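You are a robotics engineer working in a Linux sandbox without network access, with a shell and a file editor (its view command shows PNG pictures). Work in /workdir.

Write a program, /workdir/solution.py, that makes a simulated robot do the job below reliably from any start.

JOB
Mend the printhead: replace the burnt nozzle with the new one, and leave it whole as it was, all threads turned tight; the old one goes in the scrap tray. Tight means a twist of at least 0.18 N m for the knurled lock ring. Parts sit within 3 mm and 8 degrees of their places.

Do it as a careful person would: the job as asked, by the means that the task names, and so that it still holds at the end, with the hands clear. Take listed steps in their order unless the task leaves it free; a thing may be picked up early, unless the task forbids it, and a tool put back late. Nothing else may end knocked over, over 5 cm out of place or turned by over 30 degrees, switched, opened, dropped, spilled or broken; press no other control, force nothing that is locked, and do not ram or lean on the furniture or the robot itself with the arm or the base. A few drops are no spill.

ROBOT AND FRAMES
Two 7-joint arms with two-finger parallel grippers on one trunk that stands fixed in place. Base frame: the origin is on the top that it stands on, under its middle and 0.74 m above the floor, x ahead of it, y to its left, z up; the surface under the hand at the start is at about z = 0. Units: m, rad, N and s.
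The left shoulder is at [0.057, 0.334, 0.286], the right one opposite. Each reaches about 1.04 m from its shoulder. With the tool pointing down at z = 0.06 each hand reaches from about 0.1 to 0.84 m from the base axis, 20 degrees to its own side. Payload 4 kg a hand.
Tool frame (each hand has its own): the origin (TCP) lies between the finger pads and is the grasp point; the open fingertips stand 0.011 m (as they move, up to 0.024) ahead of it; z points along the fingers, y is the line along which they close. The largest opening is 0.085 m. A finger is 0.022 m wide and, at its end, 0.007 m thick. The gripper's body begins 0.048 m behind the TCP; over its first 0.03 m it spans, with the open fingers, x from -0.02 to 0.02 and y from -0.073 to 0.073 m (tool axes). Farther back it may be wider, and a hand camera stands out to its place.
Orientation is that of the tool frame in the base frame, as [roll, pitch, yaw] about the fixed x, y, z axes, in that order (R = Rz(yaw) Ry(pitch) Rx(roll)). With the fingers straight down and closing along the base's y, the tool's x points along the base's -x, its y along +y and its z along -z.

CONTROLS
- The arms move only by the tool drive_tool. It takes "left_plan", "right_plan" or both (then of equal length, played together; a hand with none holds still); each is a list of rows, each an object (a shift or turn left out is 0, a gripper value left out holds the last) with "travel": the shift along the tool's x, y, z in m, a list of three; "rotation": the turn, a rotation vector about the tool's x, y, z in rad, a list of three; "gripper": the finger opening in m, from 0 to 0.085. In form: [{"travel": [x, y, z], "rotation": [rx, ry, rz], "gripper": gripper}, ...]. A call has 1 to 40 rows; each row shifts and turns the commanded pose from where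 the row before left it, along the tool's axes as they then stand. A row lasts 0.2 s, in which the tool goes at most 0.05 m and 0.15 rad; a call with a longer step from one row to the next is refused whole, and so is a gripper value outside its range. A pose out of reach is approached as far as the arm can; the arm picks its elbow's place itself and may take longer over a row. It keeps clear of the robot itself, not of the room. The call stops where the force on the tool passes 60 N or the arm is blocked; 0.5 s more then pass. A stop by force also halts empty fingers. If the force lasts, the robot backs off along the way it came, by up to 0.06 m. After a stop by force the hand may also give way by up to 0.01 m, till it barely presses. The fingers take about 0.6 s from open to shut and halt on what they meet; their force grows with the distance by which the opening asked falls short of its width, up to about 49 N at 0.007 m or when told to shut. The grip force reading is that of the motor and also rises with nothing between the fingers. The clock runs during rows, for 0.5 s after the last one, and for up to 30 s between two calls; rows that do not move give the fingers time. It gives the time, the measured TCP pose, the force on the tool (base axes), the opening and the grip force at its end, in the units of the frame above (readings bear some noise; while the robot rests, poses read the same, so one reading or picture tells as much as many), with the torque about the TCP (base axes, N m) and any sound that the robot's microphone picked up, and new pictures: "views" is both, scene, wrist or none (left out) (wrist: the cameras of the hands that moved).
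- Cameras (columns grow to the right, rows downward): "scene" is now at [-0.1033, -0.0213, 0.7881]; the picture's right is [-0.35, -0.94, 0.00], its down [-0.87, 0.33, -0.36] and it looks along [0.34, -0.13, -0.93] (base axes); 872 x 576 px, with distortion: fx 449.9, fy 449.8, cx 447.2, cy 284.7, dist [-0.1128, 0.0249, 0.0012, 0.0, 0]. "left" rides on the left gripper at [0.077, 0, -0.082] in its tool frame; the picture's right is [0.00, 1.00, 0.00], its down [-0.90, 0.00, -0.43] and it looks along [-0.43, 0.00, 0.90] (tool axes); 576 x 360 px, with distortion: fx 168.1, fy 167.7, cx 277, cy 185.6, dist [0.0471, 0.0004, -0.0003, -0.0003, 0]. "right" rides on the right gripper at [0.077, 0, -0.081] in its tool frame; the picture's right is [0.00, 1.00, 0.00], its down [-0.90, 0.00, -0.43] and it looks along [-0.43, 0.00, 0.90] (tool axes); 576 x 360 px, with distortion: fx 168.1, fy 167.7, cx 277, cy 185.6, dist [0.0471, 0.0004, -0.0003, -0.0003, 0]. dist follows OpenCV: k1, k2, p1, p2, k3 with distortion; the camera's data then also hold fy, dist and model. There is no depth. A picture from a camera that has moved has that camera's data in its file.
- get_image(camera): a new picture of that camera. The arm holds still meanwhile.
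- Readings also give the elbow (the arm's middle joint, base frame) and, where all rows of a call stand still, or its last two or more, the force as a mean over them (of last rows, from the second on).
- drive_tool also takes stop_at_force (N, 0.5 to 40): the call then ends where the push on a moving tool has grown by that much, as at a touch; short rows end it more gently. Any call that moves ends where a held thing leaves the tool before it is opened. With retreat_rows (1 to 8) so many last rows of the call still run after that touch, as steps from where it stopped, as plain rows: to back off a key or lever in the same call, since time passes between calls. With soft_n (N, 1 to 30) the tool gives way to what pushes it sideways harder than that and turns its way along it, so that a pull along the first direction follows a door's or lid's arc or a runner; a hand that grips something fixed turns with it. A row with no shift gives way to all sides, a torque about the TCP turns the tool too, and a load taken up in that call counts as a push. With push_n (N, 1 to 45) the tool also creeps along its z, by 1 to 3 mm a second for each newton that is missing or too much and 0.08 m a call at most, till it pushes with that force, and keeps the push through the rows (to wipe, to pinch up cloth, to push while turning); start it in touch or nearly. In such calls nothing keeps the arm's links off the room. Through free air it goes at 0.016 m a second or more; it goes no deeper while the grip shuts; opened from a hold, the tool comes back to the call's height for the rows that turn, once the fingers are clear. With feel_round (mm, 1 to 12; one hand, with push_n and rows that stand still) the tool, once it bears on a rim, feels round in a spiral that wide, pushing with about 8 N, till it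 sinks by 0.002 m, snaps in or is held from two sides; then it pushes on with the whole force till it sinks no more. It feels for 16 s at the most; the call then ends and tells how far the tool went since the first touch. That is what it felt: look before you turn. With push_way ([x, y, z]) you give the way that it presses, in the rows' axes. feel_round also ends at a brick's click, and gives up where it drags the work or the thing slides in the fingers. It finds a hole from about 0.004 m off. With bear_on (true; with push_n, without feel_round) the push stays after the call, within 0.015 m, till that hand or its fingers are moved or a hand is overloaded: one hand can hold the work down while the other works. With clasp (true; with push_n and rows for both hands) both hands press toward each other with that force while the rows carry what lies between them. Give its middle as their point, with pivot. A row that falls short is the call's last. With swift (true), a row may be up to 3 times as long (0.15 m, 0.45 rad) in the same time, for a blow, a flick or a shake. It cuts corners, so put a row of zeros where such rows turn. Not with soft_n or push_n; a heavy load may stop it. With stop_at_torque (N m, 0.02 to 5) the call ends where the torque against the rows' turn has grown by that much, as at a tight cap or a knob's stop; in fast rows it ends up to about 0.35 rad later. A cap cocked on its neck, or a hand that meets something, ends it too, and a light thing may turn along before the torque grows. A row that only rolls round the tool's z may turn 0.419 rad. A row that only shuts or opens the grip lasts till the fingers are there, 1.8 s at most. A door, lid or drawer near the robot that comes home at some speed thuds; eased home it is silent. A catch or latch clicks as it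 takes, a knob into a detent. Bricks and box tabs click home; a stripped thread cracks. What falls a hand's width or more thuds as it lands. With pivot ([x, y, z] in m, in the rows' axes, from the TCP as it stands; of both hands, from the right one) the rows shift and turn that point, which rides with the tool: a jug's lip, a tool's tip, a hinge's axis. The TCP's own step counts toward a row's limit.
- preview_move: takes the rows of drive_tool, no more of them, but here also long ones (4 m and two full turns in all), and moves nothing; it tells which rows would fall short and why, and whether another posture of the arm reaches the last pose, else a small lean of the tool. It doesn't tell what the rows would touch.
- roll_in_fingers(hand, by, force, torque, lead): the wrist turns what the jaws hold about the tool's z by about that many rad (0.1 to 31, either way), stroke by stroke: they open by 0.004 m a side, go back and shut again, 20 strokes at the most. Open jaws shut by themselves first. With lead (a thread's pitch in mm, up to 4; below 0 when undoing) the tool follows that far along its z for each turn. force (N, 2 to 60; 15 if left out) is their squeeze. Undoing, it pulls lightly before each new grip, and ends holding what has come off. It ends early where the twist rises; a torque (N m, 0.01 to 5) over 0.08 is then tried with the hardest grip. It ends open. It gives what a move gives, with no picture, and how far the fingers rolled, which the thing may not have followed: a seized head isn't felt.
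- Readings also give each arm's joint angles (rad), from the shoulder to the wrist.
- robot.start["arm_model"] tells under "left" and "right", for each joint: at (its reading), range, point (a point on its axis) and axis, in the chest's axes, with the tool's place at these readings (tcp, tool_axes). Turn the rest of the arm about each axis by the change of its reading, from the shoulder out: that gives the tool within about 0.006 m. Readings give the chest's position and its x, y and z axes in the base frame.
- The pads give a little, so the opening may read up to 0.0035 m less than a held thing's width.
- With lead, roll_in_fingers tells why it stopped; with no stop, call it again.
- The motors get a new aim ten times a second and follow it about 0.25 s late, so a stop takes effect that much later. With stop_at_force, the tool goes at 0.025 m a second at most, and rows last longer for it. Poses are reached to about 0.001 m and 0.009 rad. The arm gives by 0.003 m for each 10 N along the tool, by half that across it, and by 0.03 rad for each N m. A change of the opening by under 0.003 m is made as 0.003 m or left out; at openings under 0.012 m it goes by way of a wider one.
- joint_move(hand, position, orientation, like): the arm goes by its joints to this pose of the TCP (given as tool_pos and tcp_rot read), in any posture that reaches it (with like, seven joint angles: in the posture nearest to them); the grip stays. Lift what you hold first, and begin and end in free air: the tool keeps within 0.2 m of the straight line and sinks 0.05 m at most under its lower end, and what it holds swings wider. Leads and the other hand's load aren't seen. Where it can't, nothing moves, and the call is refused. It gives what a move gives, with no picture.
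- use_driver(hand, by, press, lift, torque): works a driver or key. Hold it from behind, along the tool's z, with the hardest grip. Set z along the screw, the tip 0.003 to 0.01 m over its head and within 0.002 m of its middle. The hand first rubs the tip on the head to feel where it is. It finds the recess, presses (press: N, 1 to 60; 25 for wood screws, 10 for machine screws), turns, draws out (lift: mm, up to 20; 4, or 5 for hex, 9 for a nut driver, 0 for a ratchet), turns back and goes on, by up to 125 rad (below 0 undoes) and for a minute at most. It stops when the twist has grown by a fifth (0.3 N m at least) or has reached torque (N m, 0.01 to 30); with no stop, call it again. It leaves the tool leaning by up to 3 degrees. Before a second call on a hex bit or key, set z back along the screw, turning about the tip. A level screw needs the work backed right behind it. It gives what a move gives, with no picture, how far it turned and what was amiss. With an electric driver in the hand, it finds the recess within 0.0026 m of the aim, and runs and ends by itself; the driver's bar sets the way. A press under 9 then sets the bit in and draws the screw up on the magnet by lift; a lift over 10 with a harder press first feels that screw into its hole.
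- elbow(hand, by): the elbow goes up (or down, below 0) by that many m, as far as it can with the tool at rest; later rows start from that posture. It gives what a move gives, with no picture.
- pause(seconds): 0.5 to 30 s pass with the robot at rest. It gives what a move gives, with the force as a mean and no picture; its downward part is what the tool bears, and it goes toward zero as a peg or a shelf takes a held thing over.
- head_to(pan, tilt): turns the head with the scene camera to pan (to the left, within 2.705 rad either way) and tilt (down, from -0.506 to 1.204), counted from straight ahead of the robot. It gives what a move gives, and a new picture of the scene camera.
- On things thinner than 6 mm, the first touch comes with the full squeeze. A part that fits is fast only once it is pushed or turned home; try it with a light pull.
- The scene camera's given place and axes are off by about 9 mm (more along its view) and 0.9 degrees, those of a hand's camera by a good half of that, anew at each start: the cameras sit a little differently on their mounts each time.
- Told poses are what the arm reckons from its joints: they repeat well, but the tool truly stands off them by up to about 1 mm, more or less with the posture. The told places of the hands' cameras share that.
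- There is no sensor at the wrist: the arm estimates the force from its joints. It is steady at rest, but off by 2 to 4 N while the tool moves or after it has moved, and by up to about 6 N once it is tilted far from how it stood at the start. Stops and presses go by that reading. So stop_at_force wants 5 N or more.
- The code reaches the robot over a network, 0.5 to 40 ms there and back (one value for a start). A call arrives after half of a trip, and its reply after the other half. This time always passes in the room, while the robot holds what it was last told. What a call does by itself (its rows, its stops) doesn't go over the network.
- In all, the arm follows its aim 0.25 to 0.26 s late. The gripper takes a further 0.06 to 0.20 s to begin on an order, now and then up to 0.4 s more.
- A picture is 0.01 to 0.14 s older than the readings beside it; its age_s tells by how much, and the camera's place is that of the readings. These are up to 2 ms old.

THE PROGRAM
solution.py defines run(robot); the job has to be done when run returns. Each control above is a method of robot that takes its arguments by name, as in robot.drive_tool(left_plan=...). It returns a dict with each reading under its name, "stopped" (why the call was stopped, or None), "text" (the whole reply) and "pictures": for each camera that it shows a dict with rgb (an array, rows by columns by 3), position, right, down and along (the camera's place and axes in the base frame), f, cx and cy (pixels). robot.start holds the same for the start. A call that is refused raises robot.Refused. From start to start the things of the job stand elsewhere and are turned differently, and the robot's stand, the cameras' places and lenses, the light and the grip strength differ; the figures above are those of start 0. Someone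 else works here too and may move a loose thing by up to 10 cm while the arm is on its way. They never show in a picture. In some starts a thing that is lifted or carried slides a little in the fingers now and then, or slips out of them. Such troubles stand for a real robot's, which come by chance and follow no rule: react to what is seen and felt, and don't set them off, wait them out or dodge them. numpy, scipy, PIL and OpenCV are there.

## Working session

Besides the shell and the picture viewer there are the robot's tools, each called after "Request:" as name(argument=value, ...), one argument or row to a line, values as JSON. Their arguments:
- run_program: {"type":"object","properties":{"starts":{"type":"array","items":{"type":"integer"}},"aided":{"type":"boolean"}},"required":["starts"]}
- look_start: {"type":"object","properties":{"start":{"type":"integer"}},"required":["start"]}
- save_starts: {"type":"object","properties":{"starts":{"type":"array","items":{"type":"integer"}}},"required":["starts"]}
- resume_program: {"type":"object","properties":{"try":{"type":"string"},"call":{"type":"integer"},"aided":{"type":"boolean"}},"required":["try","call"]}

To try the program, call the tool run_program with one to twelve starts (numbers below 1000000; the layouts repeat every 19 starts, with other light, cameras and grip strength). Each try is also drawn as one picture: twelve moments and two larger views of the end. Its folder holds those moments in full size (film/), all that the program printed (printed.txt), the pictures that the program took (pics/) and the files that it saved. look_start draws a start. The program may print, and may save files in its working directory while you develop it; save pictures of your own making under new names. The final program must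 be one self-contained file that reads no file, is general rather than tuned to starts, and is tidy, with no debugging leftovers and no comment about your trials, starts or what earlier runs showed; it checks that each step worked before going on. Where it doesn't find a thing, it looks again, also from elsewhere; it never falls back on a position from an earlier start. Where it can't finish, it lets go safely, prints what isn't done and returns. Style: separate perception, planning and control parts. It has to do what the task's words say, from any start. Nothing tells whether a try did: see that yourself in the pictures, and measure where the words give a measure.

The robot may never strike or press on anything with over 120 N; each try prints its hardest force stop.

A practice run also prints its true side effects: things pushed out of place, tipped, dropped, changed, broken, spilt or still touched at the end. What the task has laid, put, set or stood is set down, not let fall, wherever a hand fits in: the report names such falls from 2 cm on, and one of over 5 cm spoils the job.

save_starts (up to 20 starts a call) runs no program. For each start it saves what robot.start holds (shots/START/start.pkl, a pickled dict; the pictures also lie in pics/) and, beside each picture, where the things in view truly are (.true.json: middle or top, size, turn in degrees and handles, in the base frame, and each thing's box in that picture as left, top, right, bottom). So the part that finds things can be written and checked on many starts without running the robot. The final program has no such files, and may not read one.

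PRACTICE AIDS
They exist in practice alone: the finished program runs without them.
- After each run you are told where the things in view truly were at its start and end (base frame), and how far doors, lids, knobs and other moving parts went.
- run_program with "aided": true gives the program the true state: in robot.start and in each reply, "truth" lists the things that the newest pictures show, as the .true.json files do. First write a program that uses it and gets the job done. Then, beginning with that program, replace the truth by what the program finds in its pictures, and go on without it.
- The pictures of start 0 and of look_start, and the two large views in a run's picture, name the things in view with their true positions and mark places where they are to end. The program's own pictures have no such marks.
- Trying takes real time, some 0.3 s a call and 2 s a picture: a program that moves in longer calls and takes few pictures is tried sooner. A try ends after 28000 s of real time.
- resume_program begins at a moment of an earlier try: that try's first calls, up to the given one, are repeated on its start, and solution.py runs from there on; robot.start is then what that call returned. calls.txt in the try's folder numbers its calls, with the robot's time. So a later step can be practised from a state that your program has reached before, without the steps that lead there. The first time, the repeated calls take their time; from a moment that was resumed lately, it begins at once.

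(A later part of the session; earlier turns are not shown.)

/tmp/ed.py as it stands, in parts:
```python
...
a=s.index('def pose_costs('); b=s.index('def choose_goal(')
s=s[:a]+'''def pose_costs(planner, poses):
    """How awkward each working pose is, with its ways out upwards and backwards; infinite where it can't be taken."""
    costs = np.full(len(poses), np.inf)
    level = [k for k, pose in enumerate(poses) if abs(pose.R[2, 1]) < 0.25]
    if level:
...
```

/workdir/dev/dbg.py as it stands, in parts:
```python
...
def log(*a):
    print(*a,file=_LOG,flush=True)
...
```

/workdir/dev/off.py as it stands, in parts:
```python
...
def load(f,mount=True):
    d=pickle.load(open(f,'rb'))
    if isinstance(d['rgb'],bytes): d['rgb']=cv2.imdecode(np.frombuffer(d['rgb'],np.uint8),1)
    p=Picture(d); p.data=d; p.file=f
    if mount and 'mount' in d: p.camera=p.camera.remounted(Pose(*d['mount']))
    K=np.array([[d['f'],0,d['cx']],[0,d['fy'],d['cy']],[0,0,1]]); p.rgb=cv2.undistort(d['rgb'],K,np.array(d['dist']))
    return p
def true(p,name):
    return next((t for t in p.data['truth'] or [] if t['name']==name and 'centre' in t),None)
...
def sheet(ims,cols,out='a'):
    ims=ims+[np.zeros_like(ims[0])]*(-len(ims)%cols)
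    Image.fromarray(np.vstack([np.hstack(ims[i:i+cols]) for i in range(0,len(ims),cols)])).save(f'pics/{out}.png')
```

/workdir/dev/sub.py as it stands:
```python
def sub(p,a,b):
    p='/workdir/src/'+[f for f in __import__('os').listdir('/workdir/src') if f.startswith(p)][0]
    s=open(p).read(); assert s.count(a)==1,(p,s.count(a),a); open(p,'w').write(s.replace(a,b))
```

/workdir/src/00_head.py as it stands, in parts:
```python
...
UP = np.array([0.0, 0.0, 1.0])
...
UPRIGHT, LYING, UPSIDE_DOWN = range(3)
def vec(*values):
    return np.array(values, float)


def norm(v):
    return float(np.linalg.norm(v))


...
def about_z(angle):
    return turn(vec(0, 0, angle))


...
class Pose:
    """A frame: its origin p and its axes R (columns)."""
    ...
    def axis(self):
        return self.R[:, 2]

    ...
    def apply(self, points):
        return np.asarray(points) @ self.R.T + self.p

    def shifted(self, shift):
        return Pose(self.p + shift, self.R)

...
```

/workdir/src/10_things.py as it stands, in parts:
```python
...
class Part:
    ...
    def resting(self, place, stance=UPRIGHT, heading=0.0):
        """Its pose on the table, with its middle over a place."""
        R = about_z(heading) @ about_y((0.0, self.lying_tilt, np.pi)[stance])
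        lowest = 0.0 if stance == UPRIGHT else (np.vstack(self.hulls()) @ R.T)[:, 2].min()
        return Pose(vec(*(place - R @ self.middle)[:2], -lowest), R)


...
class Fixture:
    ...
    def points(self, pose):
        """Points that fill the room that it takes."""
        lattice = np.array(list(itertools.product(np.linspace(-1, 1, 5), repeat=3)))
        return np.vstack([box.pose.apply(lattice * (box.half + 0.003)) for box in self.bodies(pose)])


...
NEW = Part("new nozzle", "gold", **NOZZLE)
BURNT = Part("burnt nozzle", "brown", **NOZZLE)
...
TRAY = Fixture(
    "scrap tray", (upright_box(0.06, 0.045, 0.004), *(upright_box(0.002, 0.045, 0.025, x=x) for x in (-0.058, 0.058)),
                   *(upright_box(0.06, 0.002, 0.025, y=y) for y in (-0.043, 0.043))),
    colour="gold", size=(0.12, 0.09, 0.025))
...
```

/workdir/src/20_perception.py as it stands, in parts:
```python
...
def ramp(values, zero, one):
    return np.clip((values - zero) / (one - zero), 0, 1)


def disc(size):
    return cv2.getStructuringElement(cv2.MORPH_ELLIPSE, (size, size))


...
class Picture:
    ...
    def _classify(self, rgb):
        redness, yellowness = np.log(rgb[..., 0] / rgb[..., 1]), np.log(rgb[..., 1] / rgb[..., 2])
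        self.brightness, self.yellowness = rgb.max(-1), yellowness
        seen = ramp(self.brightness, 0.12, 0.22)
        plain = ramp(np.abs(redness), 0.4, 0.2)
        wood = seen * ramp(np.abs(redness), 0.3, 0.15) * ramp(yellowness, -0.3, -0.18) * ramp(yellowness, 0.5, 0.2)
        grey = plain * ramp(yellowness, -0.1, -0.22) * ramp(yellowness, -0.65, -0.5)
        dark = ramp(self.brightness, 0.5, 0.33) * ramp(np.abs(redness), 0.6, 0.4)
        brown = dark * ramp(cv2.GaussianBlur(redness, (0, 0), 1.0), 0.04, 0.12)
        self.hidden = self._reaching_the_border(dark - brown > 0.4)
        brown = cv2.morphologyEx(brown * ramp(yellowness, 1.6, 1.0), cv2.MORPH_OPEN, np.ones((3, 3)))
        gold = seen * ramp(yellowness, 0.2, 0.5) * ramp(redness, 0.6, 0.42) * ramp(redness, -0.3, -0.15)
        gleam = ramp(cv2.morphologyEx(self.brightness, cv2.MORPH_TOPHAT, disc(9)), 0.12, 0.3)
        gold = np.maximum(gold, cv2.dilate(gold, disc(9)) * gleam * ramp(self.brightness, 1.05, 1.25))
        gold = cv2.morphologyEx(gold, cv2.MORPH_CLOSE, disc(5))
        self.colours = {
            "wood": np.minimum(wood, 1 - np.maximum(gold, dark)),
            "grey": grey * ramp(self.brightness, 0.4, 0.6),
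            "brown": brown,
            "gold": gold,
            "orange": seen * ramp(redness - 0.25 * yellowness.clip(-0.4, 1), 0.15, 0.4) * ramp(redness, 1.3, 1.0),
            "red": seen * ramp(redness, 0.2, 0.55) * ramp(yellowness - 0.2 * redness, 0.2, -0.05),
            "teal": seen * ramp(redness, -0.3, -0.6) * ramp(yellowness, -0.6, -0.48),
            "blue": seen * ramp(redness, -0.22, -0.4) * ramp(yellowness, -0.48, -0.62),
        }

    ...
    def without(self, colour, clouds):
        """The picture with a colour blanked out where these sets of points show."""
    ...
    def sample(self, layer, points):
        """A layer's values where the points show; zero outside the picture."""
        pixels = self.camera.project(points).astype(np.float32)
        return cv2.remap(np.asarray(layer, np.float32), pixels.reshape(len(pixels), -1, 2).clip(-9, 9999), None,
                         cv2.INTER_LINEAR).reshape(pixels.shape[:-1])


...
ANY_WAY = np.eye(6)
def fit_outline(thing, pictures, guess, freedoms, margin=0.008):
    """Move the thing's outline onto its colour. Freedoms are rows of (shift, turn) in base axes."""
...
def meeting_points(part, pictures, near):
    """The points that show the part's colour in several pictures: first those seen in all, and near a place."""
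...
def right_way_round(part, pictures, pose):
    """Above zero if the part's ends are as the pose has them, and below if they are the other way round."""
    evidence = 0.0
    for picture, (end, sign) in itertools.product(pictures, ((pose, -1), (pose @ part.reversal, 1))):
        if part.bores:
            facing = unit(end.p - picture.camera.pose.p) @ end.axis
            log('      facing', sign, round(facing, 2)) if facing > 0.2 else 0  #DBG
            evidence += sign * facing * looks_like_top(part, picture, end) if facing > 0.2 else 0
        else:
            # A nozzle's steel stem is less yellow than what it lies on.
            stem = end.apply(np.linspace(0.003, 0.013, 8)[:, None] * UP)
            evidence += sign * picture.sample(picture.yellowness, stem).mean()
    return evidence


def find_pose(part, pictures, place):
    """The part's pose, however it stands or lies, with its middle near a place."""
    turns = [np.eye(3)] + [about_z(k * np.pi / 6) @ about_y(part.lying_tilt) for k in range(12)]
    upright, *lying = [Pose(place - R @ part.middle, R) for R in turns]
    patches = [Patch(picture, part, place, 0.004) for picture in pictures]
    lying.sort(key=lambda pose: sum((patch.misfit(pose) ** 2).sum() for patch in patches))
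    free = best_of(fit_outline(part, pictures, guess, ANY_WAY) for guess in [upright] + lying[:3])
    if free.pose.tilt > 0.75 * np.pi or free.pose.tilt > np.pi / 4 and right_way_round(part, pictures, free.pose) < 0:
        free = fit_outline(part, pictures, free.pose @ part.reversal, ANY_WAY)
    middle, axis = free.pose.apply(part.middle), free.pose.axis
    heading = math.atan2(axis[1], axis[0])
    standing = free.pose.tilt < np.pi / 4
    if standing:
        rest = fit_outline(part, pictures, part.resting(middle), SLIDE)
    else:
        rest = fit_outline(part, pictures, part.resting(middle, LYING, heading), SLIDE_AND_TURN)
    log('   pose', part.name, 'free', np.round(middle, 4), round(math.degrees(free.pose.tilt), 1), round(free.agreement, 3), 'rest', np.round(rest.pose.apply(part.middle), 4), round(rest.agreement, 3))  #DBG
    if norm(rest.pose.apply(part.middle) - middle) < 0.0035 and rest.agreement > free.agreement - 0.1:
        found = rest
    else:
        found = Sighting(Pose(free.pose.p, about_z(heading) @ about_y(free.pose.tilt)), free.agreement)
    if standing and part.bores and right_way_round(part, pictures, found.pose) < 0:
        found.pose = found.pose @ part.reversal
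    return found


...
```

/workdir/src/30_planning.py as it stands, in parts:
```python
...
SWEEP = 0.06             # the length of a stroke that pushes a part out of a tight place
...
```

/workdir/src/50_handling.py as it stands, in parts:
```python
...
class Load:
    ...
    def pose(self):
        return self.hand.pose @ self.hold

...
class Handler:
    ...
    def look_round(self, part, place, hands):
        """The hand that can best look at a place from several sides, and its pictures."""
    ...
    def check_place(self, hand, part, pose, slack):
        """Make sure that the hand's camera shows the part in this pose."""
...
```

Request:
run_program(
  starts=[57,58,61,63,64,65,66,68],
  aided=true,
)

```text
start 57: the program ran to its end; ended at 1374 s after 534 calls; force stops 0; side effects: none; picture: runs/026_start57/film.png
truly, at the start (base frame, m): new nozzle middle [0.158, 0.051, 0.023], turned -156.0 degrees; knurled lock ring middle [0.29, 0.065, 0.094], turned -90.0 degrees; fan duct middle [0.29, 0.065, 0.087], turned -90.0 degrees; burnt nozzle middle [0.29, 0.065, 0.097], turned -90.0 degrees; scrap tray top [0.29, -0.175, 0.004], turned -90.0 degrees; nozzle holder middle [0.27, 0.255, 0.014], turned -90.0 degrees; scrap tray middle [0.29, -0.175, 0.013], turned -90.0 degrees; printhead leaflet middle [0.622, -0.008, 0.133], turned -90.0 degrees
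truly, at the end (base frame, m): new nozzle middle [0.29, 0.065, 0.097], turned -75.0 degrees; knurled lock ring middle [0.29, 0.065, 0.094], turned -152.0 degrees; fan duct middle [0.29, 0.065, 0.087], turned -59.0 degrees; burnt nozzle middle [0.298, -0.19, 0.012], turned 145.0 degrees; scrap tray top [0.288, -0.176, 0.004], turned -89.0 degrees; nozzle holder middle [0.27, 0.255, 0.014], turned -90.0 degrees; scrap tray middle [0.288, -0.176, 0.013], turned -89.0 degrees
Trouble: the burnt nozzle has left the fingers.
Trouble: the burnt nozzle has left the fingers.
Trouble: the burnt nozzle can't be brought to lie well.
Trouble: the new nozzle has left the fingers.
Trouble: the new nozzle has left the fingers.
Trouble: the fan duct has left the fingers.
Done.

start 58: the program ran to its end; ended at 1114 s after 438 calls; force stops 0; side effects: none; picture: runs/026_start58/film.png
truly, at the start (base frame, m): new nozzle middle [0.18, 0.06, 0.023], turned 156.0 degrees; knurled lock ring middle [0.34, 0.115, 0.094], turned -90.0 degrees; fan duct middle [0.34, 0.115, 0.087], turned -90.0 degrees; burnt nozzle middle [0.34, 0.115, 0.097], turned -90.0 degrees; scrap tray top [0.34, -0.125, 0.004], turned -90.0 degrees; nozzle holder middle [0.32, 0.305, 0.014], turned -90.0 degrees; printhead leaflet middle [0.653, 0.112, 0.133], turned -88.0 degrees; scrap tray middle [0.34, -0.125, 0.013], turned -90.0 degrees
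truly, at the end (base frame, m): new nozzle middle [0.34, 0.115, 0.097], turned 113.0 degrees; knurled lock ring middle [0.34, 0.115, 0.094], turned -166.0 degrees; fan duct middle [0.34, 0.115, 0.087], turned 120.0 degrees; burnt nozzle middle [0.341, -0.132, 0.012], turned -165.0 degrees; scrap tray top [0.34, -0.125, 0.004], turned -90.0 degrees; nozzle holder middle [0.32, 0.305, 0.014], turned -90.0 degrees; scrap tray middle [0.34, -0.125, 0.013], turned -90.0 degrees
Trouble: the fan duct has left the fingers.
Trouble: the burnt nozzle has left the fingers.
Trouble: the burnt nozzle has left the fingers.
Trouble: the new nozzle has left the fingers.
Trouble: the new nozzle has left the fingers.
Trouble: the lock ring has left the fingers.
Done.

start 61: the program ran to its end; ended at 1075 s after 456 calls; force stops 0; side effects: none; picture: runs/026_start61/film.png
truly, at the start (base frame, m): new nozzle middle [0.281, -0.077, 0.023], turned -176.0 degrees; knurled lock ring middle [0.24, 0.065, 0.094], turned -90.0 degrees; fan duct middle [0.24, 0.065, 0.087], turned -90.0 degrees; burnt nozzle middle [0.24, 0.065, 0.097], turned -90.0 degrees; scrap tray top [0.24, -0.175, 0.004], turned -90.0 degrees; printhead leaflet middle [0.489, -0.027, 0.133], turned -82.0 degrees; nozzle holder middle [0.22, 0.255, 0.014], turned -90.0 degrees; scrap tray middle [0.24, -0.175, 0.013], turned -90.0 degrees
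truly, at the end (base frame, m): new nozzle middle [0.183, 0.15, 0.008], turned -162.0 degrees; knurled lock ring middle [0.138, 0.085, 0.007], turned -133.0 degrees; fan duct middle [0.048, 0.136, 0.021], turned -73.0 degrees; burnt nozzle middle [0.234, -0.172, 0.012], turned -165.0 degrees; scrap tray top [0.24, -0.175, 0.004], turned -90.0 degrees; nozzle holder middle [0.222, 0.254, 0.014], turned -87.0 degrees; scrap tray middle [0.24, -0.175, 0.013], turned -90.0 degrees
Trouble: the burnt nozzle has left the fingers.
Trouble: the burnt nozzle has left the fingers.
Trouble: the new nozzle has left the fingers.
Trouble: the fingers didn't shut on the new nozzle.
Trouble: the fingers didn't shut on the new nozzle.
Trouble: no hand can take the new nozzle where it is.
Trouble: the fingers didn't shut on the new nozzle.
Trouble: no hand can take the new nozzle where it is.
Trouble: the new nozzle has left the fingers.
Trouble: the fingers didn't shut on the new nozzle.
Not done: put the new nozzle in; screw the lock ring tight; press the fan duct home; take the hands clear.

start 63: the program ran to its end; ended at 1728 s after 659 calls; force stops 0; side effects: none; picture: runs/026_start63/film.png
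truly, at the start (base frame, m): new nozzle middle [0.249, 0.063, 0.023], turned -51.0 degrees; knurled lock ring middle [0.29, -0.035, 0.094], turned -90.0 degrees; fan duct middle [0.29, -0.035, 0.087], turned -90.0 degrees; burnt nozzle middle [0.29, -0.035, 0.097], turned -90.0 degrees; scrap tray top [0.29, -0.275, 0.004], turned -90.0 degrees; printhead leaflet middle [0.52, -0.037, 0.133], turned -105.0 degrees; scrap tray middle [0.29, -0.275, 0.013], turned -90.0 degrees; nozzle holder middle [0.27, 0.155, 0.014], turned -90.0 degrees
truly, at the end (base frame, m): new nozzle middle [0.29, -0.035, 0.097], turned -66.0 degrees; knurled lock ring middle [0.29, -0.035, 0.094], turned 65.0 degrees; fan duct middle [0.29, -0.035, 0.087], turned -89.0 degrees; burnt nozzle middle [0.284, -0.281, 0.012], turned -17.0 degrees; scrap tray top [0.29, -0.275, 0.004], turned -90.0 degrees; scrap tray middle [0.29, -0.275, 0.013], turned -90.0 degrees; nozzle holder middle [0.27, 0.155, 0.014], turned -90.0 degrees
Trouble: the lock ring has left the fingers.
Trouble: the burnt nozzle has left the fingers.
Trouble: the burnt nozzle has left the fingers.
Trouble: the new nozzle has left the fingers.
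Trouble: the left hand did not get there: stopped in row 19 (left hand): the held thing left the tool; the commanded pose is now the measured one.
Trouble: the right hand did not get there: stopped in row 8 (right hand): the held thing left the tool; the commanded pose is now the measured one.
Trouble: the lock ring can't be brought to lie well.
Done.

start 64: the program ran to its end; ended at 535 s after 222 calls; force stops 0; side effects: none; picture: runs/026_start64/film.png
truly, at the start (base frame, m): new nozzle middle [0.205, 0.293, 0.023], turned -159.0 degrees; fan duct middle [0.19, 0.015, 0.087], turned -90.0 degrees; burnt nozzle middle [0.19, 0.015, 0.097], turned -90.0 degrees; scrap tray top [0.19, -0.225, 0.004], turned -90.0 degrees; printhead leaflet middle [0.448, -0.069, 0.133], turned -90.0 degrees; scrap tray middle [0.19, -0.225, 0.013], turned -90.0 degrees; nozzle holder middle [0.17, 0.205, 0.014], turned -90.0 degrees
truly, at the end (base frame, m): new nozzle middle [0.205, 0.293, 0.023], turned -159.0 degrees; knurled lock ring middle [0.291, -0.083, 0.007], turned -162.0 degrees; fan duct middle [0.22, 0.175, 0.021], turned 139.0 degrees; burnt nozzle middle [0.314, 0.3, 0.008], turned 118.0 degrees; scrap tray top [0.19, -0.225, 0.004], turned -90.0 degrees; scrap tray middle [0.19, -0.225, 0.013], turned -90.0 degrees; printhead leaflet middle [0.448, -0.069, 0.133], turned -90.0 degrees; nozzle holder middle [0.17, 0.205, 0.014], turned -90.0 degrees
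Trouble: the fan duct has left the fingers.
Trouble: the burnt nozzle has left the fingers.
Trouble: the burnt nozzle isn't where it should be.
Trouble: the burnt nozzle isn't where it should be.
Trouble: the burnt nozzle isn't where it should be.
Trouble: the burnt nozzle isn't where it should be.
Trouble: the burnt nozzle isn't where it should be.
Trouble: the burnt nozzle isn't where it should be.
Trouble: the burnt nozzle isn't where it should be.
Not done: put the burnt nozzle in the scrap tray; put the new nozzle in; screw the lock ring tight; press the fan duct home; take the hands clear.

start 65: the program ran to its end; ended at 1275 s after 480 calls; force stops 0; side effects: none; picture: runs/026_start65/film.png
truly, at the start (base frame, m): new nozzle middle [0.124, -0.028, 0.023], turned -147.0 degrees; knurled lock ring middle [0.29, -0.035, 0.094], turned -90.0 degrees; fan duct middle [0.29, -0.035, 0.087], turned -90.0 degrees; burnt nozzle middle [0.29, -0.035, 0.097], turned -90.0 degrees; scrap tray top [0.29, -0.275, 0.004], turned -90.0 degrees; printhead leaflet middle [0.555, 0.033, 0.133], turned -87.0 degrees; nozzle holder middle [0.27, 0.155, 0.014], turned -90.0 degrees; scrap tray middle [0.29, -0.275, 0.013], turned -90.0 degrees
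truly, at the end (base frame, m): new nozzle middle [0.29, -0.035, 0.097], turned -73.0 degrees; knurled lock ring middle [0.29, -0.035, 0.094], turned -10.0 degrees; fan duct middle [0.29, -0.035, 0.087], turned -28.0 degrees; burnt nozzle middle [0.288, -0.283, 0.012], turned -13.0 degrees; scrap tray top [0.289, -0.275, 0.004], turned -89.0 degrees; scrap tray middle [0.289, -0.275, 0.013], turned -89.0 degrees; nozzle holder middle [0.27, 0.155, 0.014], turned -90.0 degrees
Trouble: the fan duct has left the fingers.
Trouble: the lock ring has left the fingers.
Trouble: the burnt nozzle has left the fingers.
Trouble: the fingers didn't shut on the burnt nozzle.
Trouble: the burnt nozzle has left the fingers.
Trouble: the new nozzle has left the fingers.
Trouble: the new nozzle has left the fingers.
Done.

start 66: the program ran to its end; ended at 1937 s after 718 calls; force stops 0; side effects: none; picture: runs/026_start66/film.png
truly, at the start (base frame, m): new nozzle middle [0.165, 0.196, 0.023], turned 133.0 degrees; fan duct middle [0.34, 0.115, 0.087], turned -90.0 degrees; burnt nozzle middle [0.34, 0.115, 0.097], turned -90.0 degrees; scrap tray top [0.34, -0.125, 0.004], turned -90.0 degrees; printhead leaflet middle [0.538, 0.143, 0.133], turned -96.0 degrees; scrap tray middle [0.34, -0.125, 0.013], turned -90.0 degrees; nozzle holder middle [0.32, 0.305, 0.014], turned -90.0 degrees
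truly, at the end (base frame, m): new nozzle middle [0.34, 0.115, 0.097], turned 45.0 degrees; knurled lock ring middle [0.34, 0.115, 0.094], turned -120.0 degrees; fan duct middle [0.34, 0.115, 0.087], turned -89.0 degrees; burnt nozzle middle [0.349, -0.125, 0.012], turned 84.0 degrees; scrap tray top [0.34, -0.125, 0.004], turned -90.0 degrees; nozzle holder middle [0.32, 0.305, 0.014], turned -90.0 degrees; printhead leaflet middle [0.541, 0.143, 0.133], turned -96.0 degrees; scrap tray middle [0.34, -0.125, 0.013], turned -90.0 degrees
Trouble: the lock ring has left the fingers.
Trouble: the burnt nozzle has left the fingers.
Trouble: the burnt nozzle has left the fingers.
Trouble: the new nozzle has left the fingers.
Trouble: the fingers met something on their way to the new nozzle.
Trouble: the new nozzle has left the fingers.
Trouble: the new nozzle isn't where it should be.
Trouble: there is no clear way for the right hand.
Trouble: there is no clear way for the right hand.
Trouble: there is no clear way for the left hand.
Trouble: there is no clear way for the left hand.
Trouble: there is no clear way for the left hand.
Trouble: there is no clear way for the left hand.
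Trouble: there is no clear way for the left hand.
Done.

start 68: the program ran to its end; ended at 974 s after 378 calls; force stops 0; side effects: none; picture: runs/026_start68/film.png
truly, at the start (base frame, m): new nozzle middle [0.075, 0.063, 0.023], turned -150.0 degrees; fan duct middle [0.19, -0.085, 0.087], turned -90.0 degrees; burnt nozzle middle [0.19, -0.085, 0.097], turned -90.0 degrees; scrap tray top [0.19, -0.325, 0.004], turned -90.0 degrees; printhead leaflet middle [0.482, -0.082, 0.133], turned -92.0 degrees
truly, at the end (base frame, m): new nozzle middle [0.19, -0.085, 0.097], turned -47.0 degrees; knurled lock ring middle [0.19, -0.085, 0.094], turned -55.0 degrees; fan duct middle [0.19, -0.085, 0.087], turned -90.0 degrees; burnt nozzle middle [0.187, -0.338, 0.012], turned -48.0 degrees; scrap tray top [0.19, -0.325, 0.004], turned -90.0 degrees; scrap tray middle [0.19, -0.325, 0.013], turned -90.0 degrees; printhead leaflet middle [0.488, -0.082, 0.133], turned -92.0 degrees
Trouble: the lock ring has left the fingers.
Trouble: the burnt nozzle has left the fingers.
Trouble: the burnt nozzle has left the fingers.
Trouble: the new nozzle has left the fingers.
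Trouble: the new nozzle has left the fingers.
Done.
```

```bash
cd /workdir && cat > dev/T <<'E'
#!/bin/bash
# T run start from to: terse story
sed -n "/$3/,/$4/p" /workdir/runs/$1_start$2/log.txt | grep -E "${P:-^(TROUBLE|LOCATED|GRASP|LOWERED|FELT|SWEEP|DROP|NOPATH|   check)}" | sed -E "s/array\(|\)\)|[(),']//g; s/ +/ /g; s/([0-9]\.[0-9]{3})[0-9]/\1/g; s/(burnt|new) nozzle |lock ring |fan duct //; s/ \| true.*\] ([0-9]+) [-0-9.]+ age ([0-9]+) err/ T\1 a\2/; s/ a[0-9]{2,} \[.*//; s/^LOCATED/L/; s/^GRASP/G/" | cut -c1-${W:-130} | head -${N:-60}
E
chmod +x dev/T; echo == 57; dev/T 026 57 "STEP put the burnt" "STEP put the new"; echo == 64;  N=14 dev/T 026 64 "STEP put the burnt" "STEP put the new"; echo == 61; dev/T 026 61 "STEP put the new" "END"
```

```text
== 57
G [left 0.25 right 0.22] [ 0. 0. 48.] 0
DROP [0.127 0.11 0.136]
TROUBLE the has left the fingers
L 0.178 0.179 0.008 tilt 98.0 head -128 T98 a0 [ 0.4 -1.8 0.5]
G [left inf right 1.91] [-22. 0. 36.] 90
 check 0.93 0.6
DROP [0.344 0.174 0.114]
TROUBLE the has left the fingers
L 0.334 0.153 0.008 tilt 98.0 head -60 T98 a0 [ 0.4 -1. 0.5]
G [left inf right inf] None
SWEEP right [0.306 0.178 0.027] [0.349 0.135 0.027] [ 0. 0. -1.]
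L 0.358 0.113 0.008 tilt 98.0 head -109 T98 a0 [ 0. -1.5 0.5]
G [left inf right inf] None
SWEEP left [0.349 0.145 0.029] [0.372 0.089 0.029] [-0.36 -0.15 -0.92]
L 0.387 0.090 0.008 tilt 98.0 head -119 T98 a0 [1.6 0.3 0.5]
G [left inf right inf] None
SWEEP left [0.363 0.062 0.027] [0.405 0.104 0.027] [ 0. 0. -1.]
L 0.387 0.089 0.008 tilt 98.0 head -122 T98 a0 [ 1.8 -0.6 0.5]
G [left inf right inf] None
SWEEP left [0.372 0.055 0.027] [0.395 0.11 0.027] [ 0. 0. -1.]
L 0.388 0.089 0.008 tilt 98.0 head -123 T98 a0 [ 2.1 -0.6 0.5]
G [left inf right inf] None
SWEEP left [0.372 0.055 0.027] [0.395 0.11 0.027] [ 0. 0. -1.]
L 0.388 0.088 0.008 tilt 98.0 head -123 T98 a0 [ 2. -1.1 0.5]
G [left inf right inf] None
SWEEP left [0.372 0.054 0.027] [0.395 0.11 0.027] [ 0. 0. -1.]
L 0.387 0.089 0.008 tilt 98.0 head -122 T98 a0 [ 1.9 -0.6 0.5]
G [left inf right inf] None
SWEEP left [0.372 0.055 0.027] [0.395 0.11 0.027] [ 0. 0. -1.]
L 0.388 0.089 0.008 tilt 98.0 head -122 T98 a0 [ 2. -0.6 0.5]
G [left inf right inf] None
SWEEP left [0.372 0.055 0.027] [0.395 0.11 0.027] [ 0. 0. -1.]
L 0.388 0.089 0.008 tilt 98.0 head -123 T98 a0 [ 2. -0.6 0.5]
TROUBLE the cant be brought to lie well
L 0.388 0.090 0.008 tilt 98.0 head -122 T98 a0 [2.3 0.1 0.5]
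G [left inf right inf] None
SWEEP left [0.363 0.062 0.027] [0.405 0.104 0.027] [ 0. 0. -1.]
L 0.388 0.090 0.008 tilt 98.0 head -123 T98 a0 [2.3 0.3 0.5]
G [left inf right inf] None
SWEEP left [0.363 0.062 0.027] [0.405 0.105 0.027] [ 0. 0. -1.]
L 0.422 0.130 0.008 tilt 98.0 head -125 T98 a0 [1.8 0.5 0.5]
G [left 2.18 right 2.07] [-22. 0. 36.] 90
 check 0.85 0.3
LOWERED [-0.4 -0.6 -0.8]
L 0.299 -0.191 0.008 tilt 98.0 head -113 T98 a0 [ 0.5 -1. -3.5]
== 64
G [left 0.25 right 0.23] [ 0. 0. 48.] 0
DROP [0.242 0.207 0.102]
TROUBLE the has left the fingers
L 0.314 0.301 0.008 tilt 98.0 head 28 T98 a0 [0.2 1.5 0.5]
G [left 2.01 right inf] [-22. 0. 36.] 90
 check 0.27 0.9
TROUBLE the isnt where it should be
L 0.314 0.301 0.008 tilt 98.0 head 29 T98 a0 [0.2 1.3 0.5]
G [left 2.32 right inf] [-22. 0. 36.] 90
 check 0.25 0.8
TROUBLE the isnt where it should be
L 0.314 0.301 0.008 tilt 98.0 head 29 T98 a0 [0.2 1.5 0.5]
G [left 2.62 right inf] [-22. 0. 36.] 90
 check 0.31 0.6
== 61
L 0.279 -0.076 0.022 tilt 0.0 head 0 T0 a0 [-1.5 0.7 -0.5]
G [left 0.19 right 0.2] [ 0. 0. 48.] 0
 check 0.91 0.8
DROP [0.149 0.212 0.129]
TROUBLE the has left the fingers
L 0.181 0.255 0.008 tilt 98.0 head -148 T98 a0 [8.2 6.8 0.5]
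G [left inf right 2.68] [-20. 0. 36.] 90
 check 0.86 0.5
TROUBLE the fingers didnt shut on the new nozzle
L 0.181 0.257 0.008 tilt 98.0 head -148 T98 a0 [9. 7.1 0.5]
G [left inf right 3.0] [-20. 0. 36.] 90
 check 0.86 0.6
TROUBLE the fingers didnt shut on the new nozzle
L 0.171 0.252 0.008 tilt 98.0 head 37 T98 a0 [-0.5 1.1 0.5]
G [left inf right inf] None
TROUBLE no hand can take the where it is
L 0.182 0.258 0.008 tilt 98.0 head -149 T98 a0 [10.2 7.9 0.5]
G [left inf right 3.3] [-20. 0. 36.] 90
 check 0.86 1.3
TROUBLE the fingers didnt shut on the new nozzle
L 0.180 0.257 0.008 tilt 98.0 head -154 T98 a0 [9.9 6.8 0.5]
G [left inf right inf] None
TROUBLE no hand can take the where it is
L 0.170 0.251 0.008 tilt 98.0 head 36 T98 a0 [-0.9 0.7 0.5]
G [left inf right inf] None
SWEEP right [0.177 0.282 0.027] [0.177 0.222 0.027] [ 0. 0. -1.]
L 0.181 0.201 0.008 tilt 98.0 head 43 T98 a0 [-0.1 1.1 0.5]
G [left inf right inf] None
SWEEP right [0.205 0.19 0.027] [0.163 0.232 0.027] [ 0. 0. -1.]
L 0.150 0.246 0.008 tilt 98.0 head 17 T98 a0 [-1.3 0.2 0.5]
G [left inf right 2.64] [-22. 0. 36.] 90
 check 0.87 1.4
DROP [ 0.192 -0.016 0.14 ]
TROUBLE the has left the fingers
L 0.184 0.057 0.008 tilt 98.0 head -81 T98 a0 [-2.5 -0.8 0.5]
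G [left inf right inf] None
SWEEP right [0.177 0.015 0.029] [0.177 0.075 0.029] [ 0.36 0.15 -0.92]
L 0.182 0.103 0.008 tilt 98.0 head -77 T98 a0 [-0.5 -0.3 0.5]
G [left inf right inf] None
SWEEP right [0.176 0.062 0.029] [0.176 0.122 0.029] [ 0.36 0.15 -0.92]
L 0.184 0.139 0.008 tilt 98.0 head 115 T98 a0 [ 3.3 -11. 0.5]
G [left inf right 2.47] [-22. 0. 36.] 90
 check 0.82 0.8
TROUBLE the fingers didnt shut on the new nozzle
```

```bash
cd /workdir && W=150 dev/L 026 57 "SWEEP burnt nozzle left .0.372 0.055" 9; W=150 dev/L 026 57 "SWEEP burnt nozzle left .0.363" 8;  python3 - <<'E'
exec(open('/workdir/dev/off.py').read())
fs=sorted(glob.glob('runs/026_start57/*look_round.pkl'))
ims=[]
for f in fs:
    p=load(f); t=true(p,'burnt nozzle')
    if t and abs(t['centre'][0]-0.386)<0.003 and len(ims)<2: ims.append(p.rgb); T={t['name']:t.get('centre') for t in p.data['truth']}; print(T)
for f in sorted(glob.glob('runs/026_start64/*check_place.pkl'))[-1:]:
    p=load(f); ims+= [p.rgb, np.dstack([(p.colours['brown']*255).astype(np.uint8),(p.hidden*120).astype(np.uint8),(p.colours['wood']*120).astype(np.uint8)])]
sheet(ims,2)
E
```

```text
SWEEP burnt nozzle left [0.372 0.055 0.027] [0.395 0.11 0.027] [ 0. 0. -1.]
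 #194 538.8 drive l n1 p 0.3805 0.0869 0.0715 F [-0.5, -1.4, -0.1] w 0.0 g 29.7 
 #195 547.3 drive l n40 p 0.3728 0.0594 0.0756 F [-0.1, -0.8, 0.2] w 0.0 g 29.5 
 #196 549.4 drive l n8 p 0.3706 0.0543 0.0668 F [-1.7, -0.1, 0.2] w 0.0 g 29.7 
 #198 552.3 drive l n2 p 0.3721 0.0539 0.0655 F [-2.6, 1.0, 7.9] w 0.0 g 30.8 
 #199 553.3 drive l n9 sf8 p 0.3720 0.0538 0.0656 F [-1.1, -0.2, 1.2] w 0.0 g 30.3 ['TOUCH']
 #200 554.4 drive l n3 p 0.3724 0.0546 0.1057 F [-1.6, -0.6, -1.4] w 0.0 g 29.8 
 #201 555.9 drive l n4 p 0.3790 0.0804 0.0718 F [-0.6, -1.8, 1.9] w 0.0 g 30.1 
 #202 557.2 drive l n1 p 0.3790 0.0803 0.0713 F [0.3, -1.2, 1.6] w 0.0605 g 0.0 
SWEEP burnt nozzle left [0.363 0.062 0.027] [0.405 0.104 0.027] [ 0. 0. -1.]
 #180 505.2 drive l n1 p 0.3804 0.0790 0.0721 F [-1.5, -0.9, 1.8] w 0.0 g 32.0 
 #181 506.1 drive l n2 p 0.3629 0.0615 0.0669 F [0.1, -0.4, 1.3] w 0.0 g 32.1 
 #182 507.0 drive l n2 p 0.3628 0.0616 0.0650 F [-2.1, 0.7, 8.8] w 0.0 g 32.4 
 #183 508.1 drive l n9 sf8 p 0.3627 0.0616 0.0650 F [-1.0, -1.1, 2.4] w 0.0 g 32.0 ['TOUCH']
 #184 509.2 drive l n3 p 0.3622 0.0616 0.1051 F [-0.8, -0.9, 0.0] w 0.0 g 32.3 
 #185 510.5 drive l n3 p 0.3790 0.0810 0.0715 F [-0.2, -0.7, 0.6] w 0.0 g 32.1 
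 #186 511.8 drive l n1 p 0.3790 0.0811 0.0714 F [-0.2, -0.7, 0.5] w 0.06 g 0.1 
{'new nozzle': [0.158, 0.051, 0.023], 'knurled lock ring': [0.391, 0.185, 0.007], 'fan duct': [0.385, 0.039, 0.021], 'burnt nozzle': [0.386, 0.09, 0.008], 'scrap tray': [0.29, -0.175, 0.013], 'nozzle holder': [0.27, 0.255, 0.014], 'printhead leaflet': [0.622, -0.008, 0.133]}
{'new nozzle': [0.158, 0.051, 0.023], 'knurled lock ring': [0.391, 0.185, 0.007], 'fan duct': [0.385, 0.039, 0.021], 'burnt nozzle': [0.386, 0.09, 0.008], 'scrap tray': [0.29, -0.175, 0.013], 'nozzle holder': [0.27, 0.255, 0.014], 'printhead leaflet': [0.622, -0.008, 0.133]}
```

View /workdir/pics/a.png

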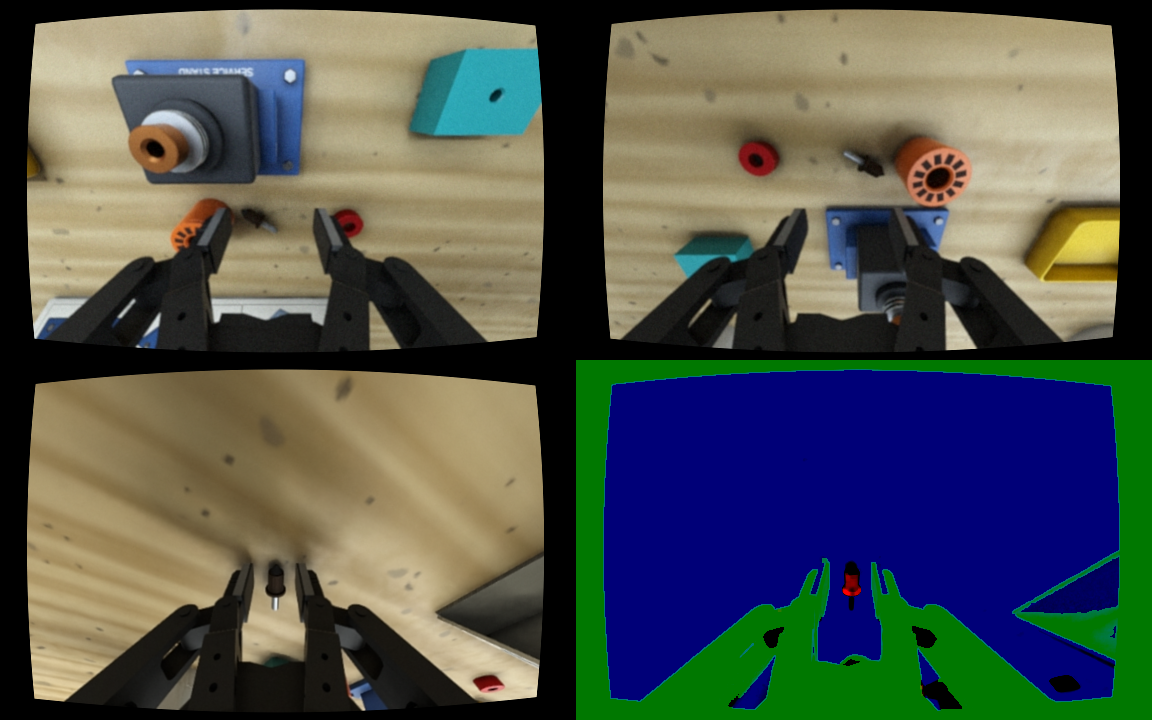

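```bash
cd /workdir && grep -B1 "LOWERED fan duct\|LOWERED lock" runs/026_start57/log.txt | grep "#" | head -2 | cut -c1-90; cat > dev/track.py <<'E'
import sys,glob,pickle,numpy as np
last=None
for f in sorted(glob.glob(f'/workdir/runs/{sys.argv[1]}_start{sys.argv[2]}/[0-9]*.pkl')):
    for t in pickle.load(open(f,'rb'))['truth'] or []:
        if sys.argv[3] in t['name'] and 'centre' in t and (last is None or np.abs(np.array(t['centre'])-last).max()>0.0015):
            last=np.array(t['centre']); print(f.split('/')[-1][:-4],t['centre'],t['tilt'],end='; ')
print()
E
python3 dev/track.py 026 57 duct; python3 dev/track.py 026 68 leaflet;  python3 dev/track.py 026 66 leaflet; python3 dev/track.py 026 57 "scrap tray"
```

```text
  #51 122.2 drive l n12 {'stop_at_force': 8} p 0.4314 0.0642 0.0399 r [3.14, -0.003, -0.51
  #76 250.8 drive r n12 {'stop_at_force': 8} p 0.3906 0.1847 0.0254 r [-3.138, 0.002, 1.04
005_overviews [0.29, 0.065, 0.087] 0; 049_lower [0.431, 0.066, 0.058] 0; 074_lower [0.43, 0.065, 0.021] 0; 166_look_round [0.385, 0.039, 0.021] 0; 233_look_round [0.387, 0.038, 0.021] 0; 303_look_round [0.389, 0.036, 0.021] 0; 503_look_round [0.386, -0.14, 0.021] 0; 518_lower [0.29, 0.065, 0.167] 0; 524_check_place [0.29, 0.065, 0.088] 0; 
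005_overviews [0.482, -0.082, 0.133] 0; 152_look_round [0.485, -0.081, 0.133] 0; 174_look_round [0.488, -0.082, 0.133] 0; 
005_overviews [0.538, 0.143, 0.133] 0; 535_lower [0.541, 0.143, 0.133] 0; 
005_overviews [0.29, -0.175, 0.013] 0; 503_look_round [0.288, -0.176, 0.013] 0; 
```

```bash
cd /workdir && cat > dev/R <<'E'
#!/bin/bash
# R run start from to : calls
awk -v a=$3 -v b=$4 '/^  #/{n=substr($1,2)+0} n>=a&&n<=b' /workdir/runs/$1_start$2/log.txt | grep -vE "elbow . n0|fixture|   pose|facing|  end|wheel" | sed -E "s/ q7 [-0-9.]+//; s/\{'stop_at_force': ([0-9.]+)\}/sf\1/; s/  +/ /g; s/stopped in row [0-9]+ \((left|right) hand\): //; s/^ #([0-9]+) [0-9.]+ drive/#\1/; s/([0-9]\.[0-9]{3})[0-9]/\1/g; s/,//g" | cut -c1-${W:-140}
E
chmod +x dev/R; dev/R 026 57 150 166; echo; dev/R 026 68 128 152
```

```text
#150 r n18 p 0.373 0.089 0.066 r [3.004 0.319 -1.199] F [0.4 0.8 -0.5] w 0.060 g 0.1 
 #151 picture right look_round
#152 r n19 p 0.360 0.109 0.072 r [-3.138 -0.001 0.393] F [1.0 0.5 -1.5] w 0.06 g 0.1 
 #153 picture right look_round
#154 r n29 p 0.351 0.106 0.072 r [-3.142 -0.002 -2.743] F [0.2 0.1 0.0] w 0.06 g 0.0 
 #156 picture right look_round
LOCATED burnt nozzle 0.358 0.113 0.008 tilt 98.0 head -109 | true [0.358 0.115 0.008] 98 -31.0 age 0 err [ 0. -1.5 0.5]
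GRASP burnt nozzle [('left' inf) ('right' inf)] None
SWEEP burnt nozzle left [0.349 0.145 0.029] [0.372 0.089 0.029] [-0.36 -0.15 -0.92]
#157 l n1 p 0.378 0.389 0.325 r [-3.14 0.0 0.183] F [0.1 -1.9 0.0] w 0.0 g 29.9 
#158 r n35 p 0.382 -0.389 0.327 r [3.141 -0.003 -0.185] F [2.6 1.3 0.2] w 0.060 g 0.1 
#159 l n26 p 0.345 0.145 0.069 r [3.138 -0.398 -2.752] F [-0.2 -1.2 2.3] w 0.0 g 30.0 
#160 l n2 p 0.348 0.144 0.064 r [3.14 -0.396 -2.751] F [0.0 0.0 1.8] w 0.0 g 30.6 
#161 l n9 sf8 p 0.348 0.144 0.028 r [3.138 -0.398 -2.751] F [0.3 -0.1 1.6] w 0.0 g 30.6 
#162 l n15 sf8 p 0.371 0.089 0.029 r [3.138 -0.398 -2.751] F [-1.5 0.3 -0.4] w 0.0 g 30.6 
#163 l n3 p 0.371 0.089 0.069 r [3.14 -0.396 -2.751] F [-0.6 -0.3 -1.6] w 0.0 g 29.9 
#164 l n7 p 0.349 0.105 0.071 r [3.141 -0.003 3.138] F [-0.6 -0.6 -0.3] w 0.0 g 30.6 
#165 l n1 p 0.350 0.105 0.071 r [3.141 -0.003 3.138] F [-0.6 -0.6 -0.3] w 0.06 g 0.0 
 #166 picture left look_round

#129 l n1 p 0.228 -0.029 0.089 r [3.14 0.002 -2.745] F [-0.3 1.9 -0.5] w 0.06 g 0.0 
 #130 picture left look_round
#131 l n25 p 0.238 -0.027 0.089 r [-3.136 0.003 0.0] F [-1.2 1.4 2.0] w 0.06 g 0.1 
 #132 picture left look_round
#133 l n21 p 0.245 -0.008 0.084 r [-2.817 0.131 1.987] F [-2.4 2.6 -0.3] w 0.06 g 0.0 
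 #135 picture left look_round
#136 l n28 p 0.357 -0.052 0.069 r [-2.888 -0.246 -0.025] F [-0.6 0.4 3.8] w 0.06 g 0.0 
 #138 picture left look_round
#139 l n18 p 0.350 -0.057 0.066 r [-3.0 0.325 -1.934] F [-0.4 2.1 3.4] w 0.06 g 0.1 
 #140 picture left look_round
#141 l n20 p 0.363 -0.035 0.072 r [3.141 -0.004 2.752] F [-1.1 1.4 1.2] w 0.06 g 0.1 
 #143 picture left look_round
LOCATED burnt nozzle 0.375 -0.042 0.008 tilt 98.0 head 84 | true [0.375 -0.044 0.008] 98 173.0 age 0 err [0.5 1.3 0.5]
GRASP burnt nozzle [('left' inf) ('right' inf)] None
SWEEP burnt nozzle left [ 0.376 -0.081 0.027] [ 0.376 -0.021 0.027] [ 0. 0. -1.]
#144 l n1 p 0.363 -0.035 0.071 r [-3.141 -0.002 2.754] F [0.0 2.2 1.6] w 0.0 g 37.9 
#145 l n14 p 0.376 -0.080 0.066 r [-3.141 0.005 -2.354] F [0.4 2.6 1.3] w 0.0 g 37.6 
#146 l n2 p 0.376 -0.080 0.062 r [-3.141 0.005 -2.354] F [0.1 2.9 1.5] w 0.0 g 38.1 
#147 l n9 sf8 p 0.375 -0.081 0.029 r [-3.14 0.003 -2.356] F [-3.0 2.5 5.5] w 0.0 g 38.0 
#148 l n15 sf8 p 0.376 -0.021 0.027 r [-3.14 0.006 -2.353] F [-1.7 -1.5 0.7] w 0.0 g 37.9 
#149 l n3 p 0.376 -0.021 0.067 r [-3.14 0.005 -2.354] F [-1.2 1.8 0.1] w 0.0 g 37.8 
#150 l n11 p 0.372 -0.032 0.072 r [3.141 0.002 2.751] F [-0.2 3.0 0.4] w 0.0 g 38.1 
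#151 l n1 p 0.372 -0.032 0.072 r [3.141 0.002 2.751] F [-0.1 3.0 0.4] w 0.060 g 0.1 
 #152 picture left look_round
```

```bash
cd /workdir && cat > dev/t_noz.py <<'E'
exec(open('/workdir/dev/off.py').read())
def log(*a): pass
def groups(runs):
    for d in sorted(sum((glob.glob(f'runs/{r}_start*') for r in runs),[])):
        cur=[]
        for l in open(d+'/log.txt'):
            w=l.split()
            if len(w)>3 and w[1]=='picture' and w[3]=='look_round': cur.append(f"{d}/{int(w[0][1:]):03d}_look_round.pkl")
            elif l.startswith('LOCATED'):
                if 'nozzle' in l and ' age 0 ' in l and len(cur)>=3 and int(l.split('] ')[1].split()[0])>60:
                    yield (NEW if 'new' in l else BURNT),cur[-3:],np.array(eval(l.split('| true ')[1].split(']')[0]+']'))
                cur=[]
if __name__=='__main__':
  seen=[];out=[]
  for part,fs,c in groups(['019','02?']):
    if part.colour!=sys.argv[1] or sum(norm(c-s)<0.003 for s in seen)>1: continue
    seen.append(c); ps=[load(f) for f in fs]; tray=true(ps[0],'scrap tray')
    intray=c[2]>0.0105
    if intray and sum(o[0] for o in out)>12: continue
    if part is NEW and tray: ps=[p.without('gold',[TRAY.points(Pose(vec(*tray['centre'][:2],0),about_z(math.radians(tray['yaw']))))]) for p in ps]
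    pts=meeting_points(part,ps,c)
    if not pts: print('none',fs[0]); continue
    s=find_pose(part,ps,pts[0]); e=norm(s.pose.apply(UP*0.0225)-c)*1000
    other=fit_outline(part,ps,part.resting(s.pose.apply(part.middle),LYING,math.atan2(-s.pose.axis[1],-s.pose.axis[0])).shifted(UP*0.004*intray),ANY_WAY); me=fit_outline(part,ps,s.pose,ANY_WAY)
    ev=right_way_round(part,ps,s.pose); out.append((intray,e,s.agreement,ev,me.agreement-other.agreement))
    if e>4.5 or ev<0.25: print(fs[0][5:-15],int(intray),round(e,1),'agr %.2f ev %.2f dfit %.3f'%out[-1][2:])
  a=np.array(out); g=a[a[:,1]<4.5]; print(len(a),len(g),*[np.round(np.percentile(g[:,k],[0,10,50,90]),2) for k in (1,2,3,4)])
E
export OMP_NUM_THREADS=1; python3 dev/t_noz.py gold > /tmp/a.txt & python3 dev/t_noz.py brown > /tmp/b.txt; wait; cat /tmp/a.txt; echo; cat /tmp/b.txt
```

```text
026_start61/220 0 10.6 agr 0.66 ev 0.78 dfit -0.058
026_start61/244 0 11.5 agr 0.65 ev 0.80 dfit -0.061
026_start61/333 0 1.2 agr 0.80 ev 0.09 dfit 0.062
026_start61/434 0 11.5 agr 0.71 ev 0.46 dfit -0.092
25 22 [0.55 0.8  1.64 2.64] [0.78 0.79 0.81 0.84] [0.09 0.49 0.81 0.99] [0.04 0.06 0.09 0.11]

019_start8/107 1 7.1 agr 0.77 ev 1.96 dfit 0.048
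020_start15/102 1 14.2 agr 0.76 ev 0.14 dfit -0.028
020_start16/113 1 4.9 agr 0.80 ev 2.62 dfit 0.024
026_start65/126 0 2.8 agr 0.70 ev 0.10 dfit 0.011
026_start65/149 0 6.2 agr 0.76 ev -0.73 dfit 0.032
39 35 [0.52 1.   1.62 3.94] [0.61 0.64 0.76 0.81] [0.1  0.78 0.92 3.04] [0.   0.02 0.04 0.06]
```

```bash
cd /workdir && python3 - <<'E'
exec(open('dev/sub.py').read())
sub('20','''        self.brightness, self.yellowness = rgb.max(-1), yellowness
''','''        self.brightness = rgb.max(-1)
''')
sub('20','''np.ones((3, 3)))
        gold = seen''','''np.ones((3, 3)))
        brown = np.maximum(brown, cv2.dilate(brown, disc(15)) * dark * ramp(self.brightness, 0.3, 0.2) * ~self.hidden)
        gold = seen''')
sub('20','''            "brown": brown,
''','''            "steel": plain * ramp(yellowness, -0.05, -0.35),
            "brown": brown,
''')
sub('20','''            # A nozzle's steel stem is less yellow than what it lies on.
            stem = end.apply(np.linspace(0.003, 0.013, 8)[:, None] * UP)
            evidence += sign * picture.sample(picture.yellowness, stem).mean()
''','''            stem = end.apply(np.linspace(0.003, 0.013, 8)[:, None] * UP)
            evidence -= sign * picture.sample(picture.colours["steel"], stem).mean()
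''')
sub('20','''    if free.pose.tilt > 0.75 * np.pi or free.pose.tilt > np.pi / 4 and right_way_round(part, pictures, free.pose) < 0:
        free = fit_outline(part, pictures, free.pose @ part.reversal, ANY_WAY)
''','''    if free.pose.tilt > np.pi / 4:
        ways = [free, fit_outline(part, pictures, free.pose @ part.reversal, ANY_WAY)]
        free = max(ways, key=lambda way: way.agreement + 0.06 * right_way_round(part, pictures, way.pose)
                   - (way.pose.stance == UPSIDE_DOWN))
''')
E
sed -i 's/ev<0.25/ev<0.3/' dev/t_noz.py; export OMP_NUM_THREADS=1; python3 dev/t_noz.py gold > /tmp/a.txt & python3 dev/t_noz.py brown > /tmp/b.txt; wait; cat /tmp/a.txt; echo; cat /tmp/b.txt
```

```text
25 25 [0.55 0.84 1.45 2.63] [0.77 0.78 0.81 0.84] [1.02 1.65 2.26 2.55] [0.04 0.06 0.09 0.11]

019_start5/124 1 4.2 agr 0.82 ev 0.14 dfit 0.049
019_start8/107 1 4.5 agr 0.75 ev 0.03 dfit 0.035
020_start15/102 1 4.1 agr 0.78 ev 0.17 dfit 0.033
020_start16/113 1 4.6 agr 0.81 ev 1.07 dfit 0.045
39 38 [0.54 0.97 1.84 4.04] [0.66 0.68 0.77 0.83] [0.03 0.55 2.2  2.51] [0.01 0.03 0.05 0.09]
```

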